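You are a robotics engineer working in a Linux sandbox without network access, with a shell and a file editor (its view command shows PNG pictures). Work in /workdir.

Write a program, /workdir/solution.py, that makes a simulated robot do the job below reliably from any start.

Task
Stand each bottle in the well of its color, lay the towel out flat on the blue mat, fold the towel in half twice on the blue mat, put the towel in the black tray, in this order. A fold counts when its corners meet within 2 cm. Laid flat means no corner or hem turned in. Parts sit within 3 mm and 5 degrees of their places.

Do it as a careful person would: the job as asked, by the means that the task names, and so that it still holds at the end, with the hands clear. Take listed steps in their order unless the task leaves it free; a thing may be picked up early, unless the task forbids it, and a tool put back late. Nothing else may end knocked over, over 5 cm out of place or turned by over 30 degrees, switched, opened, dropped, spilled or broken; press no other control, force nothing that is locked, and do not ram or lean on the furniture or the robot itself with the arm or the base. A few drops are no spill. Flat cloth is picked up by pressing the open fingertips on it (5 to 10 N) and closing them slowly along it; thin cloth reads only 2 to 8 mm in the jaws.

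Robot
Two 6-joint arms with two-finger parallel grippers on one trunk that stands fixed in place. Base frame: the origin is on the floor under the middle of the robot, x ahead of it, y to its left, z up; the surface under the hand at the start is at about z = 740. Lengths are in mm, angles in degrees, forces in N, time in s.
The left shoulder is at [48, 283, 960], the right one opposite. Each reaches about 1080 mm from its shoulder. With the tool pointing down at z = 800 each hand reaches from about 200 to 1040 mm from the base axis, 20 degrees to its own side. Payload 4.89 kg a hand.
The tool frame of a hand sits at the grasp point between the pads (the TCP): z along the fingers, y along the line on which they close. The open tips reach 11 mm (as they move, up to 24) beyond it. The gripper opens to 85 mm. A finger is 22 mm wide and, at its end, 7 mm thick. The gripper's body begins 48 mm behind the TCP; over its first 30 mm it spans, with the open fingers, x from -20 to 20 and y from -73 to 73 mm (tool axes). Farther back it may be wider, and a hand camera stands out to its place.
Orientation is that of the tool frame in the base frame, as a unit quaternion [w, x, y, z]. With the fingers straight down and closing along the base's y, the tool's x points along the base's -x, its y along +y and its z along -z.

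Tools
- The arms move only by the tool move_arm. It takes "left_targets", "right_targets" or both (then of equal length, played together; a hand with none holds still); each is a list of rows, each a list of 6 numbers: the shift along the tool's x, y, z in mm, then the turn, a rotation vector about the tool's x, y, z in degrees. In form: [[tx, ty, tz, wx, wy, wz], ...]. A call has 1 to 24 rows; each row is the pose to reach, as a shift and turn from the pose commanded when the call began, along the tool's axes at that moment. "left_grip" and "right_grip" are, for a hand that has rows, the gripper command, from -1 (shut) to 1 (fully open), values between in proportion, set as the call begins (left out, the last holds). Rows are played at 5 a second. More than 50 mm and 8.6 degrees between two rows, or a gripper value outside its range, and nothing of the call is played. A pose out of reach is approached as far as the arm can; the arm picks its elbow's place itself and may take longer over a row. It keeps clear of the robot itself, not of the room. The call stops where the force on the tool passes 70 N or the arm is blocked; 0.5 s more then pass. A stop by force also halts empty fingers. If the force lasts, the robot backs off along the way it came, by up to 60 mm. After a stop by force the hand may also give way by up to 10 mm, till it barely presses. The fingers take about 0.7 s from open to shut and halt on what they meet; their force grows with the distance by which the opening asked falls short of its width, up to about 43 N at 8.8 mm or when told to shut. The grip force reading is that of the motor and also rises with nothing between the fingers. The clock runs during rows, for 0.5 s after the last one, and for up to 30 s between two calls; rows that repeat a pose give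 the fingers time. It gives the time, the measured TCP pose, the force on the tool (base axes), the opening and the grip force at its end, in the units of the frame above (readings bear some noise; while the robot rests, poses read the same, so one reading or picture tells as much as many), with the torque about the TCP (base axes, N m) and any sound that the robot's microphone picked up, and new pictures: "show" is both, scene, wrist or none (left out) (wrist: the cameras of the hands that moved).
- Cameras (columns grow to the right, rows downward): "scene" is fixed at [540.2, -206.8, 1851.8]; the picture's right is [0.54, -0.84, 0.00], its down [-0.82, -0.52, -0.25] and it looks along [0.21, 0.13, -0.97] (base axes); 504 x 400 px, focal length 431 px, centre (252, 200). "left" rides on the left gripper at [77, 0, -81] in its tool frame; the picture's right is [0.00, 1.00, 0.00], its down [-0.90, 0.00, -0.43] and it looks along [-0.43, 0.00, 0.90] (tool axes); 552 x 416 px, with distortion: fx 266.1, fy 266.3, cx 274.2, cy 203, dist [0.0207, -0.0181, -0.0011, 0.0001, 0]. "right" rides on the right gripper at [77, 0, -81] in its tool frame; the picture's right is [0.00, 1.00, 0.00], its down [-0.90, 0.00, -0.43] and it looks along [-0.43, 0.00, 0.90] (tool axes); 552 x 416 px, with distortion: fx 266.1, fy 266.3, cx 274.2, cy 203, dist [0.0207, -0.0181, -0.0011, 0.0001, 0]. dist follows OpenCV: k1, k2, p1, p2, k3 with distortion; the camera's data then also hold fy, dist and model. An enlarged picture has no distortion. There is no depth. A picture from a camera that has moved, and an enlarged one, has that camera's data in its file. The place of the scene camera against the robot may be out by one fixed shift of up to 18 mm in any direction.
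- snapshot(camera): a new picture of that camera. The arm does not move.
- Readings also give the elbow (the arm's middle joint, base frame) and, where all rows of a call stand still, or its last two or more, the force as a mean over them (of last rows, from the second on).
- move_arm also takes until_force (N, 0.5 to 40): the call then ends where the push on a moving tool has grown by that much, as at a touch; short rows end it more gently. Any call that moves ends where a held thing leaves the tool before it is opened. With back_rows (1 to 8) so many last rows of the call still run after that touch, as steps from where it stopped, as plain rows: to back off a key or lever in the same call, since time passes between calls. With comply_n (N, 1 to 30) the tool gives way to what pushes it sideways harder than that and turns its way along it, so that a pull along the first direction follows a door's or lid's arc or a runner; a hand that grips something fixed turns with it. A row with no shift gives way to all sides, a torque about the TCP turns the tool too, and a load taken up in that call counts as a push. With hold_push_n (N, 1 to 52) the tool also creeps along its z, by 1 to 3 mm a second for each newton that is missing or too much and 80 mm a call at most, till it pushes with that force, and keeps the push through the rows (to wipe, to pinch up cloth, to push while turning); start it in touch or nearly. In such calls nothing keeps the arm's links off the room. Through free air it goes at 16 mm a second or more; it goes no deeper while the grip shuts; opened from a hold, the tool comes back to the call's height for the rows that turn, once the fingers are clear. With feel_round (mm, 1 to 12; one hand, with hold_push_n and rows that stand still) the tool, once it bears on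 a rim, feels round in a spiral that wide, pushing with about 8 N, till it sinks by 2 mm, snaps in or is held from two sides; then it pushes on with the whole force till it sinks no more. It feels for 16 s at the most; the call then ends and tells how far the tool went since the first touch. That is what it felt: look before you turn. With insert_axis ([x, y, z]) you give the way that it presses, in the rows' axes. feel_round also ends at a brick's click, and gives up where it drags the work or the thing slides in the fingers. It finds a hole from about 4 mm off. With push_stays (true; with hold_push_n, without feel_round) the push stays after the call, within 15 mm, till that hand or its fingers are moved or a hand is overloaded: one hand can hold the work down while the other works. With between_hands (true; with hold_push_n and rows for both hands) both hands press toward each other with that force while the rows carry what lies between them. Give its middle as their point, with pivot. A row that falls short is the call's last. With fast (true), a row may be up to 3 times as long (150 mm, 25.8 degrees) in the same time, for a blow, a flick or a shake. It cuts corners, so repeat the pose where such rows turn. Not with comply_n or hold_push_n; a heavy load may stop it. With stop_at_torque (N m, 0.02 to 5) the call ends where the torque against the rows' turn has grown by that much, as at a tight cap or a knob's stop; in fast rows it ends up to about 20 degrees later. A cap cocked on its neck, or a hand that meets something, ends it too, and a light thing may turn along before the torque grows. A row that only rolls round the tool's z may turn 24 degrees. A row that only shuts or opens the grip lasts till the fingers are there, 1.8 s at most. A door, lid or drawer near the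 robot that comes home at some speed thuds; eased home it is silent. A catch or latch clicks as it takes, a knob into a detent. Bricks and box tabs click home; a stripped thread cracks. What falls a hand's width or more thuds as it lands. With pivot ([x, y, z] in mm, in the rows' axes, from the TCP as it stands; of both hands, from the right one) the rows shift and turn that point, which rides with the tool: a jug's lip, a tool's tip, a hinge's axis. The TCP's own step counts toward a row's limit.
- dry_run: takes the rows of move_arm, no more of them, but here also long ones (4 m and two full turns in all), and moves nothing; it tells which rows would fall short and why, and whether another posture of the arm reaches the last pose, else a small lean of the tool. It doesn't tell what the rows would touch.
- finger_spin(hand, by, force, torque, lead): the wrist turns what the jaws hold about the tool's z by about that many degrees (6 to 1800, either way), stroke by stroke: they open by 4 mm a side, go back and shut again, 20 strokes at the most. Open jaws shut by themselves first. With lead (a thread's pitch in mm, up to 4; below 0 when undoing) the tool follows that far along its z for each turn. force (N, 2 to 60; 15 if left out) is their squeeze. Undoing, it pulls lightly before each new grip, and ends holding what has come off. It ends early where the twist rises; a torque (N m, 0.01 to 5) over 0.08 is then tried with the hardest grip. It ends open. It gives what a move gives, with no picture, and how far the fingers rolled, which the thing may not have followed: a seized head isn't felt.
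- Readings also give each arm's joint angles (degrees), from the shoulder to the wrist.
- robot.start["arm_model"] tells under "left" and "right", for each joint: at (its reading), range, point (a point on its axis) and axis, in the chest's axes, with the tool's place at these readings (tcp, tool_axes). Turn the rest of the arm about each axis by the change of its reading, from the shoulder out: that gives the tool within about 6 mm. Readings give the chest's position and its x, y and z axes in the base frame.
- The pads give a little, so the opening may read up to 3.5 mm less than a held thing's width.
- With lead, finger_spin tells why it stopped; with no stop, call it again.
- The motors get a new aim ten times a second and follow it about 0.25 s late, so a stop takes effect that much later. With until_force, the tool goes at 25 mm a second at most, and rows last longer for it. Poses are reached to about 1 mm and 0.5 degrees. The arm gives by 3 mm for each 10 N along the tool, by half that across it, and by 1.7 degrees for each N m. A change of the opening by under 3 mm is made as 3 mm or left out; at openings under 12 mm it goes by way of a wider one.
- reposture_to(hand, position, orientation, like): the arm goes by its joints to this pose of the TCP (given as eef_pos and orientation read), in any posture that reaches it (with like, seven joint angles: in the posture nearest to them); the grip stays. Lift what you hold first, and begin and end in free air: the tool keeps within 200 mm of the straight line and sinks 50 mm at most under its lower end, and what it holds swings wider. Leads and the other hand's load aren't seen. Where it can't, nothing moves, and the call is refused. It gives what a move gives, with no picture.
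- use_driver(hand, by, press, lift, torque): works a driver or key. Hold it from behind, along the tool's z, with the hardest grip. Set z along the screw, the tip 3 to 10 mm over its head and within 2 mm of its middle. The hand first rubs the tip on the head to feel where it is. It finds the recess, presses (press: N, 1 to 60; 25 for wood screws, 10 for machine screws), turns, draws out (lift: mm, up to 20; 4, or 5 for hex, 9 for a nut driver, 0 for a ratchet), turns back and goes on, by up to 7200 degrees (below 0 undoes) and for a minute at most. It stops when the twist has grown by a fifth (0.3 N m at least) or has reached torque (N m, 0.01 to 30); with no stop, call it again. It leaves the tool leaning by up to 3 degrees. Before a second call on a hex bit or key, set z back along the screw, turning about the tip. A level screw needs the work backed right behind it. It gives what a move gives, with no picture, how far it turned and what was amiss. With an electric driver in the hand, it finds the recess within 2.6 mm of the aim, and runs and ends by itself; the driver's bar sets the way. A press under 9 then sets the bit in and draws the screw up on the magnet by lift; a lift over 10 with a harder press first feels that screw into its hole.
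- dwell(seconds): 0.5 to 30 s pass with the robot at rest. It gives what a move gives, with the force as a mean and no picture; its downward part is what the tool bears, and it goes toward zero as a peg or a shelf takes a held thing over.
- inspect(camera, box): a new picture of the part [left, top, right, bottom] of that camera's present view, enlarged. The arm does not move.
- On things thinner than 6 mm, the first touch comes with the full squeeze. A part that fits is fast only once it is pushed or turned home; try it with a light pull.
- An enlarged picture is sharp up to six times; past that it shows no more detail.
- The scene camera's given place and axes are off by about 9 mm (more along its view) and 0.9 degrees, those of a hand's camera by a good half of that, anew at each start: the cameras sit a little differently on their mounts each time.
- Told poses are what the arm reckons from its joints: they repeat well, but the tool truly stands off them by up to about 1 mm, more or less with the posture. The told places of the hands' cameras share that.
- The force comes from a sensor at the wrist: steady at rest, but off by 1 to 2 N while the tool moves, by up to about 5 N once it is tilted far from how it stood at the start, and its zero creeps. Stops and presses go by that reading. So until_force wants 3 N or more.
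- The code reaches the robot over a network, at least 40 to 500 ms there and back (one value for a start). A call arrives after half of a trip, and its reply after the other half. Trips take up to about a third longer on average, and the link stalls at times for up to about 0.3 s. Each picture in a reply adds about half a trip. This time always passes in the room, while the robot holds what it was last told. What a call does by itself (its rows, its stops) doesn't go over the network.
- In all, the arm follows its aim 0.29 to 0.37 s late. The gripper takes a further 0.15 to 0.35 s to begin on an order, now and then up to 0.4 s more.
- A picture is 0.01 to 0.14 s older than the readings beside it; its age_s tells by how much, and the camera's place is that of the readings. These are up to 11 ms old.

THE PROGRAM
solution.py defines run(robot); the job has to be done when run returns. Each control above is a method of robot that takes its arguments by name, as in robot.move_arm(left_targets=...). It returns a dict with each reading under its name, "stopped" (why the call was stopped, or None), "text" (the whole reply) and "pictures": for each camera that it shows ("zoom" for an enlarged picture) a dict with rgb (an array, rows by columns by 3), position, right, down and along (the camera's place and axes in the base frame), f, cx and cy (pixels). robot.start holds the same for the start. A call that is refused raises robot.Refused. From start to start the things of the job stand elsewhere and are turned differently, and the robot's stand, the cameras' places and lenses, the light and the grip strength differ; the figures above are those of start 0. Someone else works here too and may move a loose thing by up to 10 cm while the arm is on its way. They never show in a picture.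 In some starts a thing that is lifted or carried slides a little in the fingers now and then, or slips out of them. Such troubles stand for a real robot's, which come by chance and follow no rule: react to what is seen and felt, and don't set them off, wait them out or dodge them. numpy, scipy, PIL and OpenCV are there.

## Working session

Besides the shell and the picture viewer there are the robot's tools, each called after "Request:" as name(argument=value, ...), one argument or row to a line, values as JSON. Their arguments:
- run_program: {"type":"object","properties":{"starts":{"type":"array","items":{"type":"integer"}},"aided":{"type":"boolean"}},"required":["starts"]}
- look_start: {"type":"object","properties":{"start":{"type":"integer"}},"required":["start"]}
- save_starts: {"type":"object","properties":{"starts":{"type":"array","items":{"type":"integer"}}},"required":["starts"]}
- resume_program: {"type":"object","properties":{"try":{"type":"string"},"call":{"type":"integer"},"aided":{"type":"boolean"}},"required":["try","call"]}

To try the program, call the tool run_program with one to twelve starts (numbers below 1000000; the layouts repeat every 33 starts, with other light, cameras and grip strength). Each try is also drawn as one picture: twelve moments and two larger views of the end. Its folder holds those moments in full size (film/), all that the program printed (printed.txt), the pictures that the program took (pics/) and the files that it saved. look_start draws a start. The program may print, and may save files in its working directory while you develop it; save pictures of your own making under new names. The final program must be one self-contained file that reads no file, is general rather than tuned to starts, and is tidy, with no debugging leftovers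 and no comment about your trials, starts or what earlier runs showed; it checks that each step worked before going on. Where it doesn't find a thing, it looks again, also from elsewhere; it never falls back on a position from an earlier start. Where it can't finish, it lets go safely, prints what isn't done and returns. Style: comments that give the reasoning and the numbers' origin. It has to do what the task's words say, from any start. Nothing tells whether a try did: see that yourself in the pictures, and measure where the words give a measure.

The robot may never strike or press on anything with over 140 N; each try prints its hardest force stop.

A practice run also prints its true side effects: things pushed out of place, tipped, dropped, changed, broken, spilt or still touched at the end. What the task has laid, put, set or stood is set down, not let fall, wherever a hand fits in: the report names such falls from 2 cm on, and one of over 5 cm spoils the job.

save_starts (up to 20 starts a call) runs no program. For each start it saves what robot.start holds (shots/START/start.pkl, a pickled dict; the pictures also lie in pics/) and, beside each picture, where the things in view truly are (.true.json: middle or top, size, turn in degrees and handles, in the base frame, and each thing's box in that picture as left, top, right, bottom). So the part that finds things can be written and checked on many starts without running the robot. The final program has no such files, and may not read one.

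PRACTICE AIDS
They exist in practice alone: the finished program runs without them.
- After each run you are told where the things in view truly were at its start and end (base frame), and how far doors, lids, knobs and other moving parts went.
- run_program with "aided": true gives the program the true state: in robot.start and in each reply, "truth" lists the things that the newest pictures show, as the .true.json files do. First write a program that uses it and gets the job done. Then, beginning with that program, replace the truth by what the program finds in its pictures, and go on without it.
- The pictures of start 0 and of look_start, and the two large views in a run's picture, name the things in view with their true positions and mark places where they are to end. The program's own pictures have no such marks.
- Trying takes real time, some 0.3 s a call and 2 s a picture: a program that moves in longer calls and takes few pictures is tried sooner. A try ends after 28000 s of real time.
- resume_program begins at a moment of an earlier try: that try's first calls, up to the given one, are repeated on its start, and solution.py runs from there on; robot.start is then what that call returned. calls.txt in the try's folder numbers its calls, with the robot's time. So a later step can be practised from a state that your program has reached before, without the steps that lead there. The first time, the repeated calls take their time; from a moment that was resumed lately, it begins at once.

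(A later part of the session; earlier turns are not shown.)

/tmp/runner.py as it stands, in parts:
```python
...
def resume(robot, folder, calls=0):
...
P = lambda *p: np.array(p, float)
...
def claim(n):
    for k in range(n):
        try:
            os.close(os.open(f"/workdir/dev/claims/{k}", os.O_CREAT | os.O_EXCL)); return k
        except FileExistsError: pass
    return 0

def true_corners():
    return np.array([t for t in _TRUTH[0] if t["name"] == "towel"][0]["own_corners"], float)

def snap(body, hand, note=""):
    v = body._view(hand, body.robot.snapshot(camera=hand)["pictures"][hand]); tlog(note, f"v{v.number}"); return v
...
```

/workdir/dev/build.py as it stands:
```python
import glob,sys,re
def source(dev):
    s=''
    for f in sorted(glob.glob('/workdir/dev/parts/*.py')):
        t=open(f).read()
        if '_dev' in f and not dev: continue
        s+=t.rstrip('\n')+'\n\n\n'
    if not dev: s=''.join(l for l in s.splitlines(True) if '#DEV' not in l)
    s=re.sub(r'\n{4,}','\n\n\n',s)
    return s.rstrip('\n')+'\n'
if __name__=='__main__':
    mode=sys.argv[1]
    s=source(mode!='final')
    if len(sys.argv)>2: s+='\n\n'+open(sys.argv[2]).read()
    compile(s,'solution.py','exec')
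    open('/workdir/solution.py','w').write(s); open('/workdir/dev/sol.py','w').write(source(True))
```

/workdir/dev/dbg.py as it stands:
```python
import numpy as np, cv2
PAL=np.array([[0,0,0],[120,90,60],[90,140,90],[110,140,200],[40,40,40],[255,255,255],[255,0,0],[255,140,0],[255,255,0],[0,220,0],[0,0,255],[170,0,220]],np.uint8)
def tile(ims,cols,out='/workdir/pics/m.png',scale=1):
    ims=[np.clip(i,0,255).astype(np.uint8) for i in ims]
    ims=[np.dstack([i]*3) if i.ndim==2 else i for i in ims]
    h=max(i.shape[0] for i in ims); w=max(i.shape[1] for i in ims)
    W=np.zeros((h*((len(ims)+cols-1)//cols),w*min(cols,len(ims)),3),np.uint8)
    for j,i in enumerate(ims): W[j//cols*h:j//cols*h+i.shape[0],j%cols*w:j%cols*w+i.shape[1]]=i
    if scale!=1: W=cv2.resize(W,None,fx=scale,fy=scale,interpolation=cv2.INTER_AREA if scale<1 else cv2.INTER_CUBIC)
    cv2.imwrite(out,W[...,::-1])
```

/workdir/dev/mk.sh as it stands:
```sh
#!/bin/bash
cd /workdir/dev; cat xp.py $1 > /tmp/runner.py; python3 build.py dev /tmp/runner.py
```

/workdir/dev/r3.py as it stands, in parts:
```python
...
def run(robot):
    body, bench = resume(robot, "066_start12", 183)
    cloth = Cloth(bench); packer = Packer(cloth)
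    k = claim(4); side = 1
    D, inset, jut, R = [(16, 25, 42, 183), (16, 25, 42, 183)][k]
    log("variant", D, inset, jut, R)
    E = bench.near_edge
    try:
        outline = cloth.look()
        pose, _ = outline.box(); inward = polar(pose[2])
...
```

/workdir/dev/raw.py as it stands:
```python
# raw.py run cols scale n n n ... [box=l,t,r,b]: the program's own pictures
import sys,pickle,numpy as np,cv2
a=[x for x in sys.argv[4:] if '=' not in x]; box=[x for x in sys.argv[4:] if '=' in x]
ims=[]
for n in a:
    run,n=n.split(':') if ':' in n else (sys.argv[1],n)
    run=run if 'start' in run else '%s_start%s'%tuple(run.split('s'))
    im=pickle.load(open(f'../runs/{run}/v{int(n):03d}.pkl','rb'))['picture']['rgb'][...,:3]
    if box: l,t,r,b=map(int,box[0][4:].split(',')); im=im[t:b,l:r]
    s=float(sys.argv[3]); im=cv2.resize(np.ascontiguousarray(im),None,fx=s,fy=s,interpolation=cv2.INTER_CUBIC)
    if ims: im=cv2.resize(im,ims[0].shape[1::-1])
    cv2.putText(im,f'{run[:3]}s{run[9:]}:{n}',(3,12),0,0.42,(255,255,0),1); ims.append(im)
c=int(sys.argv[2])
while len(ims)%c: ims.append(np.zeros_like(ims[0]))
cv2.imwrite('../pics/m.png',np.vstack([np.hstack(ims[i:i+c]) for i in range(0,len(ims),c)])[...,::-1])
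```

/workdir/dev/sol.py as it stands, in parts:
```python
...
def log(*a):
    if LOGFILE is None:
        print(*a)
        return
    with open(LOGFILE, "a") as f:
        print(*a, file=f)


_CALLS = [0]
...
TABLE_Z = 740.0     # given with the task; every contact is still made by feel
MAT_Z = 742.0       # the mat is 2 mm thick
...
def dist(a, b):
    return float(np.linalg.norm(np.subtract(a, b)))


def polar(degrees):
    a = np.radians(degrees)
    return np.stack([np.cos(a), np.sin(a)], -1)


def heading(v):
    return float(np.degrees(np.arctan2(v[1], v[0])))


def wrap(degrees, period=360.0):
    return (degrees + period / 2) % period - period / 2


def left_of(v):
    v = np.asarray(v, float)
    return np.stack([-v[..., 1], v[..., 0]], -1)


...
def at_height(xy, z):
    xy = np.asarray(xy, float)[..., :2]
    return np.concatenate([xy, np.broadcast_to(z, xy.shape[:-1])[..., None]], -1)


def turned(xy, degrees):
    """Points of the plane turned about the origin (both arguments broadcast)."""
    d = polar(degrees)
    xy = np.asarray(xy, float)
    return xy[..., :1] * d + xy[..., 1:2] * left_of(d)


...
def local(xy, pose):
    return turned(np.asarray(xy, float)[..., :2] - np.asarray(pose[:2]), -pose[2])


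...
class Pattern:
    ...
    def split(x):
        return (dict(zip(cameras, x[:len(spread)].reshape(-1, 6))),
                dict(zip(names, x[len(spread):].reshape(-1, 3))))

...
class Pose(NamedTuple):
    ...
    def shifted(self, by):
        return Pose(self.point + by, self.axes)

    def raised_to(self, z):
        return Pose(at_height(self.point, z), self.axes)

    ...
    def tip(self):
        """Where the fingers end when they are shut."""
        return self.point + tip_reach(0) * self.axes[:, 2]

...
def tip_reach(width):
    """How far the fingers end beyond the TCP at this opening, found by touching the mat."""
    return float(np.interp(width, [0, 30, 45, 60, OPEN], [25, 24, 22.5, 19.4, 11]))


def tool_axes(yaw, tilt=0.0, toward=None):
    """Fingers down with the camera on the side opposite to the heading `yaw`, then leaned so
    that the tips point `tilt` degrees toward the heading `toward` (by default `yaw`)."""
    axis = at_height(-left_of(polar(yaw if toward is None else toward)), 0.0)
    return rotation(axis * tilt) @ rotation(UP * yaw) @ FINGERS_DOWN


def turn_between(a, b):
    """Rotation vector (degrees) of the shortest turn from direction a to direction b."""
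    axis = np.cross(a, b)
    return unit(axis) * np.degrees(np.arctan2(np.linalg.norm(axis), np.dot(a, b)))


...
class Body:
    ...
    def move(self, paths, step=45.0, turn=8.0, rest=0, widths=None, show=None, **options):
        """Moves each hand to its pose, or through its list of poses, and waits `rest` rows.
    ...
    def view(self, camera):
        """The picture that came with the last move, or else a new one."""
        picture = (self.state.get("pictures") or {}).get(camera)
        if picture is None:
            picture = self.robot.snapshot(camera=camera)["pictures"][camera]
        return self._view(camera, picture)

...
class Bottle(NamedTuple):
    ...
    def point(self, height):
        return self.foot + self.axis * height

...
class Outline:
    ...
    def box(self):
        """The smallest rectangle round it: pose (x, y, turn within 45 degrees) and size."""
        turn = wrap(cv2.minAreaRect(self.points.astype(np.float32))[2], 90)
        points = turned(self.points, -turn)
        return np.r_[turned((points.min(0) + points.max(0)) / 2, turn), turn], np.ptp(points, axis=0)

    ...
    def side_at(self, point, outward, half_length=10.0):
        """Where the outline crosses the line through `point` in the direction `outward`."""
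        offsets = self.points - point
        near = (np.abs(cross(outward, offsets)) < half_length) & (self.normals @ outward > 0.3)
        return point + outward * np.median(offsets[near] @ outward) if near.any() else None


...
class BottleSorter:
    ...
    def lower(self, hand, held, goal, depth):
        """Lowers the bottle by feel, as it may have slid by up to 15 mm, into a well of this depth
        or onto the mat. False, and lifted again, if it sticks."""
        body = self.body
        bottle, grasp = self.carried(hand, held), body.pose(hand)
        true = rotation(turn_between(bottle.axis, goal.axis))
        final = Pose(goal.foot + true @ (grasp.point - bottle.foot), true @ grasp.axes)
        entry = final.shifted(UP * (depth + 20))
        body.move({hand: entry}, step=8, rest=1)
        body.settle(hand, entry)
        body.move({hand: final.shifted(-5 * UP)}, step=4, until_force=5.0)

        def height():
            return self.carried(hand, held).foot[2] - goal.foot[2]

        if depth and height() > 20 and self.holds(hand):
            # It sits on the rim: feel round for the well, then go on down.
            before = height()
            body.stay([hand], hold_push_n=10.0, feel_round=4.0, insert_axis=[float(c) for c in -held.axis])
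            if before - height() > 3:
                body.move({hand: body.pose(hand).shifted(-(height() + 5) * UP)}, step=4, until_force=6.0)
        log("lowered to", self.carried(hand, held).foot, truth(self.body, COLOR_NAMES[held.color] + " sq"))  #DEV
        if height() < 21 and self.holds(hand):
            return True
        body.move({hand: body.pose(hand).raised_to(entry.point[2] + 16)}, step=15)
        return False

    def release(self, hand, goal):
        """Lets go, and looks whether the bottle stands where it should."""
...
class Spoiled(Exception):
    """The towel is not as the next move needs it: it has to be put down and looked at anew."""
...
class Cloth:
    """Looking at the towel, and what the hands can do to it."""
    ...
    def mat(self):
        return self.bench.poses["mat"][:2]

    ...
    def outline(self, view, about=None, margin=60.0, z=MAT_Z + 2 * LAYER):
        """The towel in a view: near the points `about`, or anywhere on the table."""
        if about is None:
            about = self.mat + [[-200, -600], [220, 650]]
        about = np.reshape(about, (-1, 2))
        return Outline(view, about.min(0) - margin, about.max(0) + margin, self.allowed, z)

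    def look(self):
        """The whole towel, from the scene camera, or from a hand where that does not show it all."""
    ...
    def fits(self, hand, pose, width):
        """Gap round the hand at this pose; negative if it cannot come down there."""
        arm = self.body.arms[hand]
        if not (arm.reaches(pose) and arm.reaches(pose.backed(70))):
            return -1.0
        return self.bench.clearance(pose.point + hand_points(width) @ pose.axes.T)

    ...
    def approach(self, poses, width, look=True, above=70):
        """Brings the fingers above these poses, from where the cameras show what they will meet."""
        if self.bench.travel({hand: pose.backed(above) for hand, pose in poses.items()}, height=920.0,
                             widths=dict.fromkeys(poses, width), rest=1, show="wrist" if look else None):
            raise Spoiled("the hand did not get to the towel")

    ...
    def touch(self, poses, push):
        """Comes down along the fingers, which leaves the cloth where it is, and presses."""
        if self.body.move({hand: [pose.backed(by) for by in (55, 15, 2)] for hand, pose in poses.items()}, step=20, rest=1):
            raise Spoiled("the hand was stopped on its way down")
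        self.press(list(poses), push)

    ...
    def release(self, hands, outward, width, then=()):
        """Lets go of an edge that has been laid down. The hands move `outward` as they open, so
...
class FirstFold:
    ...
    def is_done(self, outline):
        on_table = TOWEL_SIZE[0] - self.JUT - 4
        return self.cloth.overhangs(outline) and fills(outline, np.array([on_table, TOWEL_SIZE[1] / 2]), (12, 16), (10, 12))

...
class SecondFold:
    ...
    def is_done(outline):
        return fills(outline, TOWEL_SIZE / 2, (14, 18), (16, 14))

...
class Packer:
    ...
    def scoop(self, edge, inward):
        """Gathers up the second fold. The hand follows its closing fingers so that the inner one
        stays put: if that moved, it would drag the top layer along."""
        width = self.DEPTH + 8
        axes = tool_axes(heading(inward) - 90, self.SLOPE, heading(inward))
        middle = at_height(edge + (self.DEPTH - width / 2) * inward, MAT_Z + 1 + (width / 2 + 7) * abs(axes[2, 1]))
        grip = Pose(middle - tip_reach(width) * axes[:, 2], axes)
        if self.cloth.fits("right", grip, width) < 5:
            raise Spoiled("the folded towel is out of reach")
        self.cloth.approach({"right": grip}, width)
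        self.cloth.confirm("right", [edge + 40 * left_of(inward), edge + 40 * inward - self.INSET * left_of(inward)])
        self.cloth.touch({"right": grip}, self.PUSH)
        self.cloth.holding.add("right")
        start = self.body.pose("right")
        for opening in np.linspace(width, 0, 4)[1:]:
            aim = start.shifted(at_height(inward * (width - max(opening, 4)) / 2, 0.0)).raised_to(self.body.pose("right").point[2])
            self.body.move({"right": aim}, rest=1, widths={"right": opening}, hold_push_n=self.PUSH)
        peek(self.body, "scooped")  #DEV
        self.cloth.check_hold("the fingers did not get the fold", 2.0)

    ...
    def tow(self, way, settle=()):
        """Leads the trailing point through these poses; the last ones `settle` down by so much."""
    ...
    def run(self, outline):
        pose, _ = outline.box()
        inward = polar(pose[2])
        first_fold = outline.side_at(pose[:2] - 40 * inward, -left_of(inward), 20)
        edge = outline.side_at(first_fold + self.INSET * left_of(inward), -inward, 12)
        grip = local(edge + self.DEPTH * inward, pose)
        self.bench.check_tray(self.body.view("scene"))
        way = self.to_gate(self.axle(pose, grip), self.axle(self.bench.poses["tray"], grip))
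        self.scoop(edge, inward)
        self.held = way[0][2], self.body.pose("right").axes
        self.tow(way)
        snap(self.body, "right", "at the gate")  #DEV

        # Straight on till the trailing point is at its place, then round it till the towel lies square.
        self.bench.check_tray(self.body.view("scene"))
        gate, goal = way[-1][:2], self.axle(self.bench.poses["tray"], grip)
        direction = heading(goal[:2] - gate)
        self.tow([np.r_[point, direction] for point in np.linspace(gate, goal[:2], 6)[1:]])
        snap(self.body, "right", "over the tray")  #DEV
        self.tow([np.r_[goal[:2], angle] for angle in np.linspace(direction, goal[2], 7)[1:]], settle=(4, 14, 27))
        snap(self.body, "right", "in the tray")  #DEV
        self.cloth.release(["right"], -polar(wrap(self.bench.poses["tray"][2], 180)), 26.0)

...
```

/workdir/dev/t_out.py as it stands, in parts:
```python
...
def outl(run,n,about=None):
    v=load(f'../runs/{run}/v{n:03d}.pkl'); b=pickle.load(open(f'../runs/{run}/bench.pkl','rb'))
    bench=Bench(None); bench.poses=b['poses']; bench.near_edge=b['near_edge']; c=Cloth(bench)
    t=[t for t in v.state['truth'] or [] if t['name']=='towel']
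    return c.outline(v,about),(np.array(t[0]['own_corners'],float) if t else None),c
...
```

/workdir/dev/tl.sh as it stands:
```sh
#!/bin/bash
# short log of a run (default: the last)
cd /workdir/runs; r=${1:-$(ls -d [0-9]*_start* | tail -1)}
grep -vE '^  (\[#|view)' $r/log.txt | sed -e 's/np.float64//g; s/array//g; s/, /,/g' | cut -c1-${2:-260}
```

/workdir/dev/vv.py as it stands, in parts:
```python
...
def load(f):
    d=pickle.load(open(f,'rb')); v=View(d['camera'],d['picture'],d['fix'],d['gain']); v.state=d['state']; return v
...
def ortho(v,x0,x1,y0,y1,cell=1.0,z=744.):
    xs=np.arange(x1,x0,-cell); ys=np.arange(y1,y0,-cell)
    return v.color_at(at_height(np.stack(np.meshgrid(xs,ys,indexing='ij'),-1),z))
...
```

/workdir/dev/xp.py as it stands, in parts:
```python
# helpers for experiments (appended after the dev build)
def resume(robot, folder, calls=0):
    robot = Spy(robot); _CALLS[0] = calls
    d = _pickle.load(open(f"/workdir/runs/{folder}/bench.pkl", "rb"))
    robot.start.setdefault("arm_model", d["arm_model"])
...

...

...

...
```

View /workdir/pics/m.png

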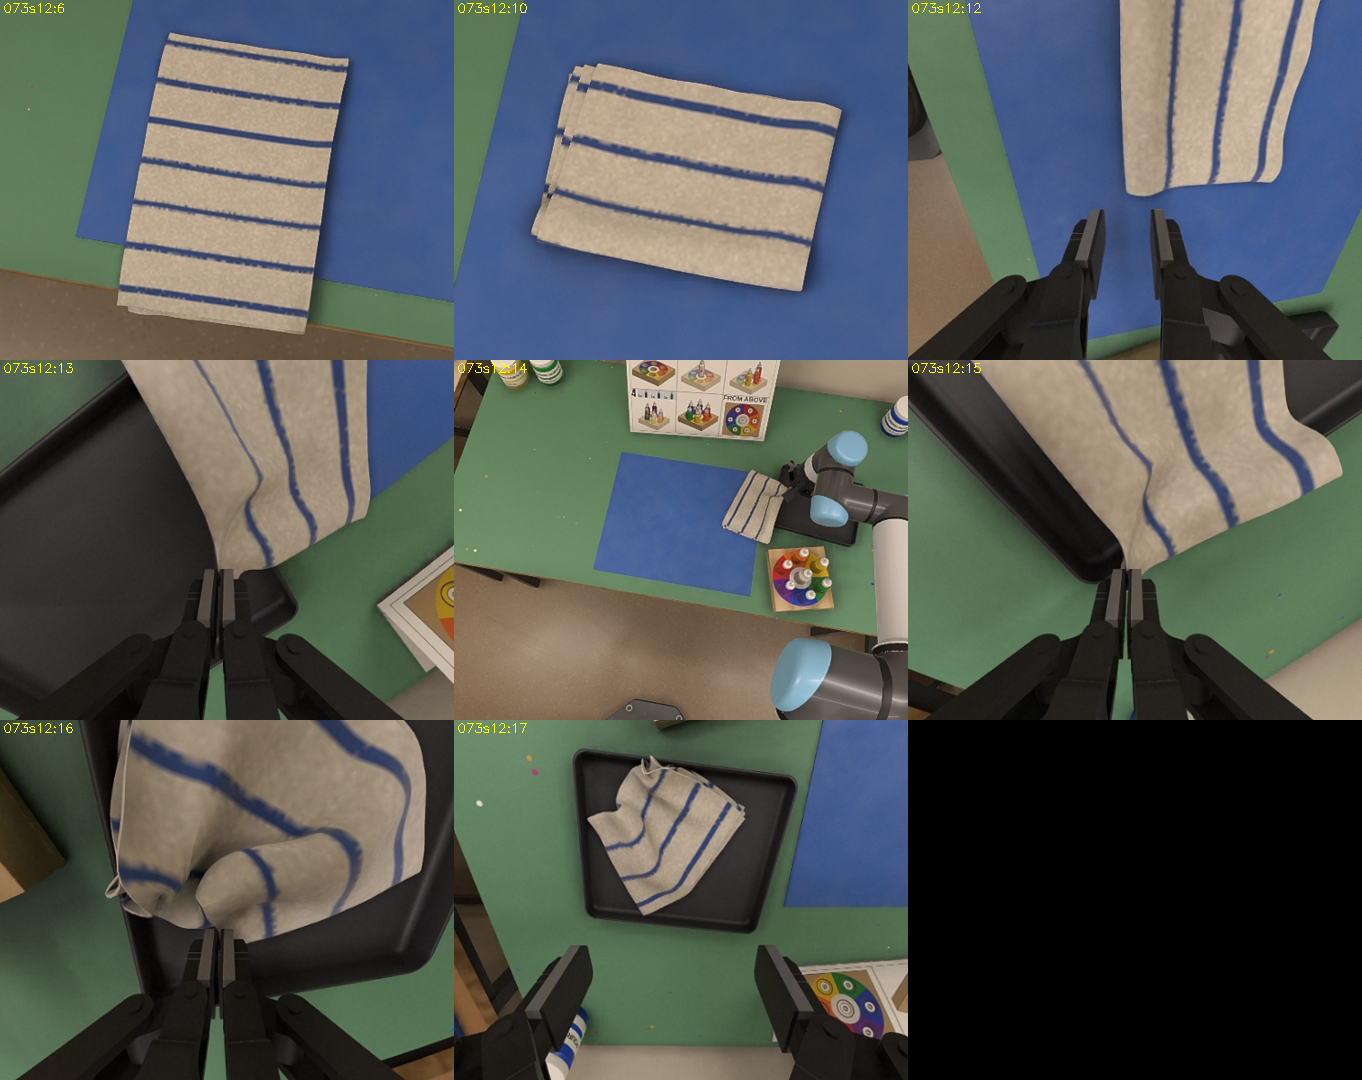

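```bash
cd /workdir/dev; cat > r4.py <<'EOF'
class P2(Packer):
    TRAIL = 140.0
    low = 10.0
    def scoop(self, edge, inward):
        width = self.DEPTH + 8
        axes = tool_axes(heading(inward) + 90, self.SLOPE, heading(inward))
        middle = at_height(edge + (self.DEPTH - width / 2) * inward, MAT_Z + 1 + (width / 2 + 7) * abs(axes[2, 1]))
        grip = Pose(middle - tip_reach(width) * axes[:, 2], axes)
        if self.cloth.fits("right", grip, width) < 5:
            raise Spoiled("the folded towel is out of reach")
        self.cloth.approach({"right": grip}, width, look=False)
        self.cloth.touch({"right": grip}, self.PUSH)
        self.cloth.holding.add("right")
        start = self.body.pose("right")
        for opening in np.linspace(width, 0, 4)[1:]:
            aim = start.shifted(at_height(inward * (width - max(opening, 4)) / 2, 0.0)).raised_to(self.body.pose("right").point[2])
            self.body.move({"right": aim}, rest=1, widths={"right": opening}, hold_push_n=self.PUSH)
        log("width", self.body.width("right"))
    def height(self, xy):
        tray = self.bench.poses["tray"]
        return TABLE_Z + np.interp((xy - tray[:2]) @ polar(wrap(tray[2], 180) + 90), [-70, 20, 150, 230], [45, 62, 62, self.low])
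    def axle(self, pose, grip):
        way = heading(grip) + pose[2]
        return np.r_[pose[:2] + turned(grip, pose[2]) - self.TRAIL * polar(way), way]
    def take(self, outline, turn, inset):
        pose, _ = outline.box(); pose[2] = turn + wrap(pose[2] - turn, 90)
        inward = polar(pose[2])
        first_fold = outline.side_at(pose[:2] - 40 * inward, left_of(inward), 20)
        edge = outline.side_at(first_fold - inset * left_of(inward), -inward, 12)
        grip = local(edge + self.DEPTH * inward, pose)
        grip[1] += 1e-3
        self.scoop(edge, inward)
        start = self.axle(pose, grip); start[2] = pose[2] + heading(grip) % 360
        self.held = start[2], self.body.pose("right").axes
        log("pose", pose, "grip", grip, "start", start)
        return start, grip

def run(robot):
    body, bench = resume(robot, "066_start12", 183)
    cloth = Cloth(bench); p = P2(cloth)
    k = claim(4)
    inset, r, low, second = [(99, 45, 10, True), (48, 55, 10, False), (20, 60, 35, False)][k]
    log("variant", inset, r, low, second); p.low = low
    tray = bench.poses["tray"]; tt = wrap(tray[2], 180); mx = cloth.mat[0]
    def report(note, scene=False):
        snap(body, "right", note)
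        c = true_corners().mean(0)[:2]; h = body.pose("right").tip[:2]
        log("   direction", round(heading(h - c)), "length", round(dist(c, h)), "hold", h)
        if scene: body.view("scene")
    try:
        start, grip = p.take(cloth.look(), 0, inset); report("scooped")
        goal = p.axle(np.r_[tray[:2], tt - 180], grip if not second else P(-56, 80)); goal[2] = wrap(goal[2])
        cx = (mx + 25 if second else mx + 60) - r
        first = start[:2] - r * left_of(polar(start[2]))
        pull = (cx - first[0]) / polar(start[2])[0]
        centre = first + pull * polar(start[2])
        d = goal[:2] - centre; out = heading(d) - np.degrees(np.arcsin(r / np.linalg.norm(d)))
        if second: out = -82 + (start[2] - 125)
        log("pull", pull, "centre", centre, "out", out)
        way = [np.r_[centre + r * left_of(polar(a)), a] for a in np.linspace(start[2], out, 17)]
        p.tow([start] + way[:9]); report("half"); p.tow(way[9:]); report("turned", True)
        here = way[-1]
        if second:
            cloth.release(["right"], polar(out), 26.0)
            here, grip = p.take(cloth.look(), out - 180, 20); report("scooped again")
            here[2] = wrap(here[2]); p.held = here[2], p.held[1]
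            goal = p.axle(np.r_[tray[:2], tt - 180], grip); goal[2] = wrap(goal[2])
        direction = heading(goal[:2] - here[:2]); log("direction", here[2], direction, goal)
        way = [np.r_[q, direction] for q in np.linspace(here[:2], goal[:2], 11)[1:]]
        p.tow(way[:6]); report("on the rim", True); p.tow(way[6:]); report("over the tray")
        p.tow([np.r_[goal[:2], a] for a in np.linspace(direction, goal[2], 7)[1:]], settle=(4, 14, 27)); report("in the tray")
        cloth.release(["right"], polar(tt), 26.0)
        log("tray", p.is_done())
    except Spoiled as e: log("SPOILED", e)
    log("calls", _CALLS[0])
EOF
rm -f claims/*; ./mk.sh r4.py; cat > top.py <<'EOF'
# top.py run:view ... : the tray from above
import sys
from vv import *
ims=[]
for it in sys.argv[1:]:
    run,n=it.split(':'); run='%s_start%s'%tuple(run.split('s'))
    f=sorted(glob.glob(f'../runs/{run}/v*.pkl'))[-1] if n=='' else f'../runs/{run}/v{int(n):03d}.pkl'
    v=load(f); t=pickle.load(open(f'../runs/{run}/bench.pkl','rb'))['poses']['tray']
    im=np.clip(ortho(v,t[0]-140,t[0]+140,t[1]-160,t[1]+160,0.85,750.),0,255).astype(np.uint8).copy()
    cv2.putText(im,it,(3,12),0,0.42,(255,255,255),1); ims.append(cv2.resize(im,(376,329)))
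c=min(4,len(ims))
while len(ims)%c: ims.append(np.zeros_like(ims[0]))
cv2.imwrite('../pics/m.png',np.vstack([np.hstack(ims[i:i+c]) for i in range(0,len(ims),c)])[...,::-1])
EOF
```

```text
(no output)
```

Request:
resume_program(
  try="066_start12",
  call=183,
  aided=true,
)

```text
start 12: the program ran to its end; ended at 503 s after 23 calls; force stops 0; side effects: none; picture: runs/074_start12/film.png
truly, at the start (base frame, mm): color wheel caddy middle [693.0, -364.0, 758.0], turned 13.0 degrees; white squeeze bottle middle [786.0, 2.0, 798.0], turned 166.0 degrees; red squeeze bottle middle [925.0, 39.0, 798.0], turned 22.0 degrees; orange squeeze bottle middle [830.0, -162.0, 798.0], turned 179.0 degrees; yellow squeeze bottle middle [913.0, -148.0, 798.0], turned 59.0 degrees; green squeeze bottle middle [679.0, 35.0, 798.0], turned 78.0 degrees; blue squeeze bottle middle [773.0, -81.0, 798.0], turned 124.0 degrees; purple squeeze bottle middle [910.0, -52.0, 798.0], turned -178.0 degrees; towel middle [826.0, 359.0, 760.0], its own corners [[809.0, 337.0, 753.0], [912.0, 256.0, 758.0], [873.0, 362.0, 758.0], [728.0, 466.0, 741.0]], 27% lying open; blue mat top [815.0, -15.0, 742.0], turned -90.0 degrees; linen tray top [925.0, -398.0, 744.0], turned -96.0 degrees; black tray middle [925.0, -398.0, 752.0], turned -96.0 degrees
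truly, at the end (base frame, mm): color wheel caddy middle [693.0, -364.0, 758.0], turned 13.0 degrees; white squeeze bottle middle [693.0, -365.0, 804.0], turned 166.0 degrees; red squeeze bottle middle [709.0, -312.0, 804.0], turned 92.0 degrees; orange squeeze bottle middle [747.0, -351.0, 804.0], turned -161.0 degrees; yellow squeeze bottle middle [731.0, -405.0, 804.0], turned 59.0 degrees; green squeeze bottle middle [678.0, -416.0, 804.0], turned 62.0 degrees; blue squeeze bottle middle [640.0, -377.0, 804.0], turned 134.0 degrees; purple squeeze bottle middle [656.0, -324.0, 804.0], turned 147.0 degrees; towel middle [906.0, 62.0, 747.0], its own corners [[918.0, 180.0, 746.0], [918.0, 181.0, 745.0], [914.0, 174.0, 743.0], [918.0, 172.0, 752.0]], 26% lying open; blue mat top [815.0, -15.0, 742.0], turned -90.0 degrees; linen tray top [925.0, -398.0, 744.0], turned -96.0 degrees
```

Request:
resume_program(
  try="066_start12",
  call=183,
  aided=true,
)

```text
start 12: the program ran to its end; ended at 517 s after 29 calls; force stops 0; side effects: none; picture: runs/075_start12/film.png
truly, at the start (base frame, mm): color wheel caddy middle [693.0, -364.0, 758.0], turned 13.0 degrees; white squeeze bottle middle [786.0, 2.0, 798.0], turned 166.0 degrees; red squeeze bottle middle [925.0, 39.0, 798.0], turned 22.0 degrees; orange squeeze bottle middle [830.0, -162.0, 798.0], turned 179.0 degrees; yellow squeeze bottle middle [913.0, -148.0, 798.0], turned 59.0 degrees; green squeeze bottle middle [679.0, 35.0, 798.0], turned 78.0 degrees; blue squeeze bottle middle [773.0, -81.0, 798.0], turned 124.0 degrees; purple squeeze bottle middle [910.0, -52.0, 798.0], turned -178.0 degrees; towel middle [826.0, 359.0, 760.0], its own corners [[809.0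, 337.0, 753.0], [912.0, 256.0, 758.0], [873.0, 362.0, 758.0], [728.0, 466.0, 741.0]], 27% lying open; blue mat top [815.0, -15.0, 742.0], turned -90.0 degrees; linen tray top [925.0, -398.0, 744.0], turned -96.0 degrees; black tray middle [925.0, -398.0, 752.0], turned -96.0 degrees
truly, at the end (base frame, mm): color wheel caddy middle [693.0, -364.0, 758.0], turned 13.0 degrees; white squeeze bottle middle [693.0, -365.0, 804.0], turned 166.0 degrees; red squeeze bottle middle [709.0, -312.0, 804.0], turned 92.0 degrees; orange squeeze bottle middle [747.0, -351.0, 804.0], turned -161.0 degrees; yellow squeeze bottle middle [731.0, -405.0, 804.0], turned 59.0 degrees; green squeeze bottle middle [678.0, -416.0, 804.0], turned 62.0 degrees; blue squeeze bottle middle [640.0, -377.0, 804.0], turned 134.0 degrees; purple squeeze bottle middle [656.0, -324.0, 804.0], turned 147.0 degrees; towel middle [935.0, -395.0, 749.0], its own corners [[886.0, -289.0, 747.0], [894.0, -282.0, 747.0], [905.0, -282.0, 745.0], [878.0, -300.0, 754.0]], 26% lying open; blue mat top [815.0, -15.0, 742.0], turned -90.0 degrees; linen tray top [925.0, -398.0, 744.0], turned -96.0 degrees; black tray middle [925.0, -398.0, 752.0], turned -96.0 degrees; blue paint jar middle [1240.0, -621.0, 791.0], turned -108.0 degrees
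```

Request:
resume_program(
  try="066_start12",
  call=183,
  aided=true,
)

```text
start 12: the program ran to its end; ended at 519 s after 30 calls; force stops 0; side effects: none; picture: runs/076_start12/film.png
truly, at the start (base frame, mm): color wheel caddy middle [693.0, -364.0, 758.0], turned 13.0 degrees; white squeeze bottle middle [786.0, 2.0, 798.0], turned 166.0 degrees; red squeeze bottle middle [925.0, 39.0, 798.0], turned 22.0 degrees; orange squeeze bottle middle [830.0, -162.0, 798.0], turned 179.0 degrees; yellow squeeze bottle middle [913.0, -148.0, 798.0], turned 59.0 degrees; green squeeze bottle middle [679.0, 35.0, 798.0], turned 78.0 degrees; blue squeeze bottle middle [773.0, -81.0, 798.0], turned 124.0 degrees; purple squeeze bottle middle [910.0, -52.0, 798.0], turned -178.0 degrees; towel middle [826.0, 359.0, 760.0], its own corners [[809.0, 337.0, 753.0], [912.0, 256.0, 758.0], [873.0, 362.0, 758.0], [728.0, 466.0, 741.0]], 27% lying open; blue mat top [815.0, -15.0, 742.0], turned -90.0 degrees; linen tray top [925.0, -398.0, 744.0], turned -96.0 degrees; black tray middle [925.0, -398.0, 752.0], turned -96.0 degrees
truly, at the end (base frame, mm): color wheel caddy middle [693.0, -364.0, 758.0], turned 13.0 degrees; white squeeze bottle middle [693.0, -365.0, 804.0], turned 166.0 degrees; red squeeze bottle middle [709.0, -312.0, 804.0], turned 92.0 degrees; orange squeeze bottle middle [747.0, -351.0, 804.0], turned -161.0 degrees; yellow squeeze bottle middle [731.0, -405.0, 804.0], turned 59.0 degrees; green squeeze bottle middle [678.0, -416.0, 804.0], turned 62.0 degrees; blue squeeze bottle middle [640.0, -377.0, 804.0], turned 134.0 degrees; purple squeeze bottle middle [656.0, -324.0, 804.0], turned 147.0 degrees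; towel middle [939.0, -398.0, 750.0], its own corners [[900.0, -288.0, 748.0], [900.0, -286.0, 747.0], [902.0, -290.0, 745.0], [905.0, -290.0, 755.0]], 25% lying open; blue mat top [815.0, -15.0, 742.0], turned -90.0 degrees; linen tray top [925.0, -398.0, 744.0], turned -96.0 degrees; black tray middle [925.0, -398.0, 752.0], turned -96.0 degrees; blue paint jar middle [1240.0, -621.0, 791.0], turned -108.0 degrees
```

```bash
cd /workdir/dev; for r in 074 075 076; do ./tl.sh ${r}_start12 170 | sed -e 's/\[\[.*\]\]//'; done; python3 top.py 074s12: 075s12: 076s12:
```

```text
variant 99 45 10 True
T #185 look  0.26 767.0 d01 2 d23 10 d03 8 d12 9 max 10 v2 area 0.250 open 1.00 [797.   -2.3   0. ] [149.  203.6]
width 5.3
pose [797.   -2.3   0. ] grip [-56.5   0.8] start [880.5  -3.5 179.2]
T #193 scooped  0.24 787.0 d01 2 d23 10 d03 8 d12 8 max 10 v3
   direction 144 length 161 hold [738.6  -0.4]
pull 87.01753190687607 centre [794.1  42.7] out -27.84665744148583
T #196 half  0.23 792.0 d01 2 d23 11 d03 8 d12 7 max 11 v4
   direction 36 length 163 hold [785.6 189.1]
T #199 turned  0.23 792.0 d01 2 d23 11 d03 10 d12 7 max 11 v5
   direction -82 length 161 hold [939.5  17.5]
T #202 opened  0.26 766.0 d01 1 d23 10 d03 10 d12 8 max 11
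T #206 look  0.26 766.0 d01 1 d23 10 d03 10 d12 8 max 11 v8 area 0.249 open 1.00 [908.2  58.7 -41.4] [151.4 201.1
SPOILED the folded towel is out of reach
calls 206
variant 48 55 10 False
T #185 look  0.26 767.0 d01 2 d23 10 d03 8 d12 9 max 10 v2 area 0.250 open 1.00 [797.   -2.3   0. ] [149.  203.6]
width 5.5
pose [797.   -2.3   0. ] grip [-54.5  51.8] start [843.9 -46.9 136.4]
T #193 scooped  0.24 791.0 d01 2 d23 11 d03 8 d12 8 max 11 v3
   direction 131 length 194 hold [741.2  50.1]
pull 86.50976756262945 centre [819.1  52.5] out -88.5403929117633
T #196 half  0.22 800.0 d01 2 d23 11 d03 9 d12 8 max 12 v4
   direction 6 length 194 hold [924.  162.3]
T #199 turned  0.18 788.0 d01 7 d23 26 d03 20 d12 6 max 26 v5
   direction -135 length 189 hold [879.  -87.9]
direction -88.5403929117633 -88.5403929117633 [ 884.4 -349.3  -50. ]
T #203 on the rim  0.2 818.0 d01 8 d23 34 d03 21 d12 8 max 34 v7
   direction -108 length 179 hold [ 883.2 -328.3]
T #206 over the tray  0.23 802.0 d01 10 d23 36 d03 19 d12 10 max 36 v9
   direction -102 length 187 hold [ 887.7 -489.3]
T #208 in the tray  0.24 780.0 d01 11 d23 37 d03 18 d12 10 max 37 v10
   direction -63 length 189 hold [ 975.  -456.7]
T #210 opened  0.25 772.0 d01 10 d23 34 d03 17 d12 11 max 34
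T #212 look  0.26 771.0 d01 11 d23 34 d03 15 d12 11 max 34 v11 area 0.273 open 0.03 [ 935.9 -395.7  -10.4] [1
tray True
calls 212
variant 20 60 35 False
T #185 look  0.26 767.0 d01 2 d23 10 d03 8 d12 9 max 10 v2 area 0.250 open 1.00 [797.   -2.3   0. ] [149.  203.6]
width 5.3
pose [797.   -2.3   0. ] grip [-53.5  79.8] start [821.4 -38.8 123.8]
T #194 scooped  0.24 772.0 d01 2 d23 10 d03 8 d12 9 max 10 v3
   direction 126 length 216 hold [742.9  78.8]
pull 102.63915484453854 centre [814.1  79.9] out -85.89740868239068
T #197 half  0.23 794.0 d01 2 d23 10 d03 8 d12 7 max 10 v4
   direction 18 length 209 hold [927.3 182.6]
T #200 turned  0.16 794.0 d01 2 d23 12 d03 11 d12 8 max 13 v5
   direction -94 length 207 hold [882.9 -55.4]
direction -85.89740868239068 -85.89740868239069 [ 905.8 -359.9  -62.6]
T #204 on the rim  0.2 820.0 d01 2 d23 13 d03 11 d12 7 max 13 v7
   direction -95 length 205 hold [ 903.2 -321.6]
T #207 over the tray  0.22 802.0 d01 2 d23 11 d03 9 d12 5 max 11 v9
   direction -92 length 208 hold [ 915.8 -499.3]
T #209 in the tray  0.23 776.0 d01 2 d23 10 d03 9 d12 5 max 11 v10
   direction -71 length 208 hold [ 970.3 -484.9]
T #211 opened  0.25 777.0 d01 2 d23 10 d03 9 d12 5 max 10
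T #213 look  0.25 777.0 d01 2 d23 10 d03 9 d12 5 max 10 v11 area 0.267 open 0.11 [ 938.8 -400.5  -15.6] [161.
tray True
calls 213
```

View /workdir/pics/m.png

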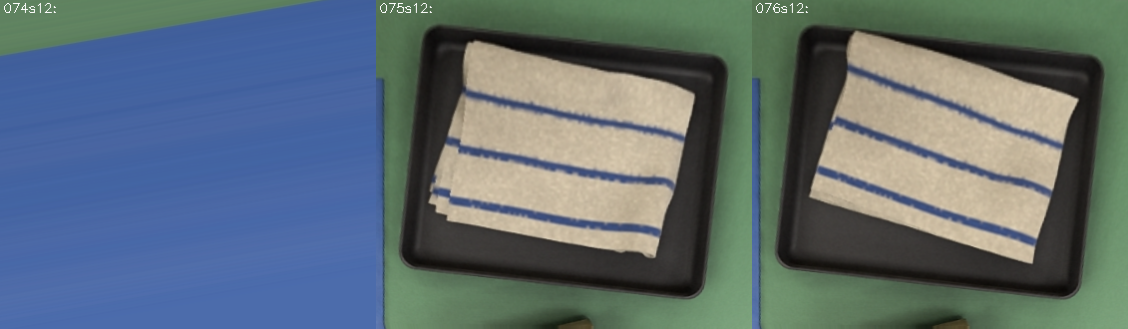

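```bash
cd /workdir/dev; python3 raw.py 076s12 4 0.7 4 5 7 9 074s12:4 074s12:5 074s12:8 10
```

```text
(no output)
```

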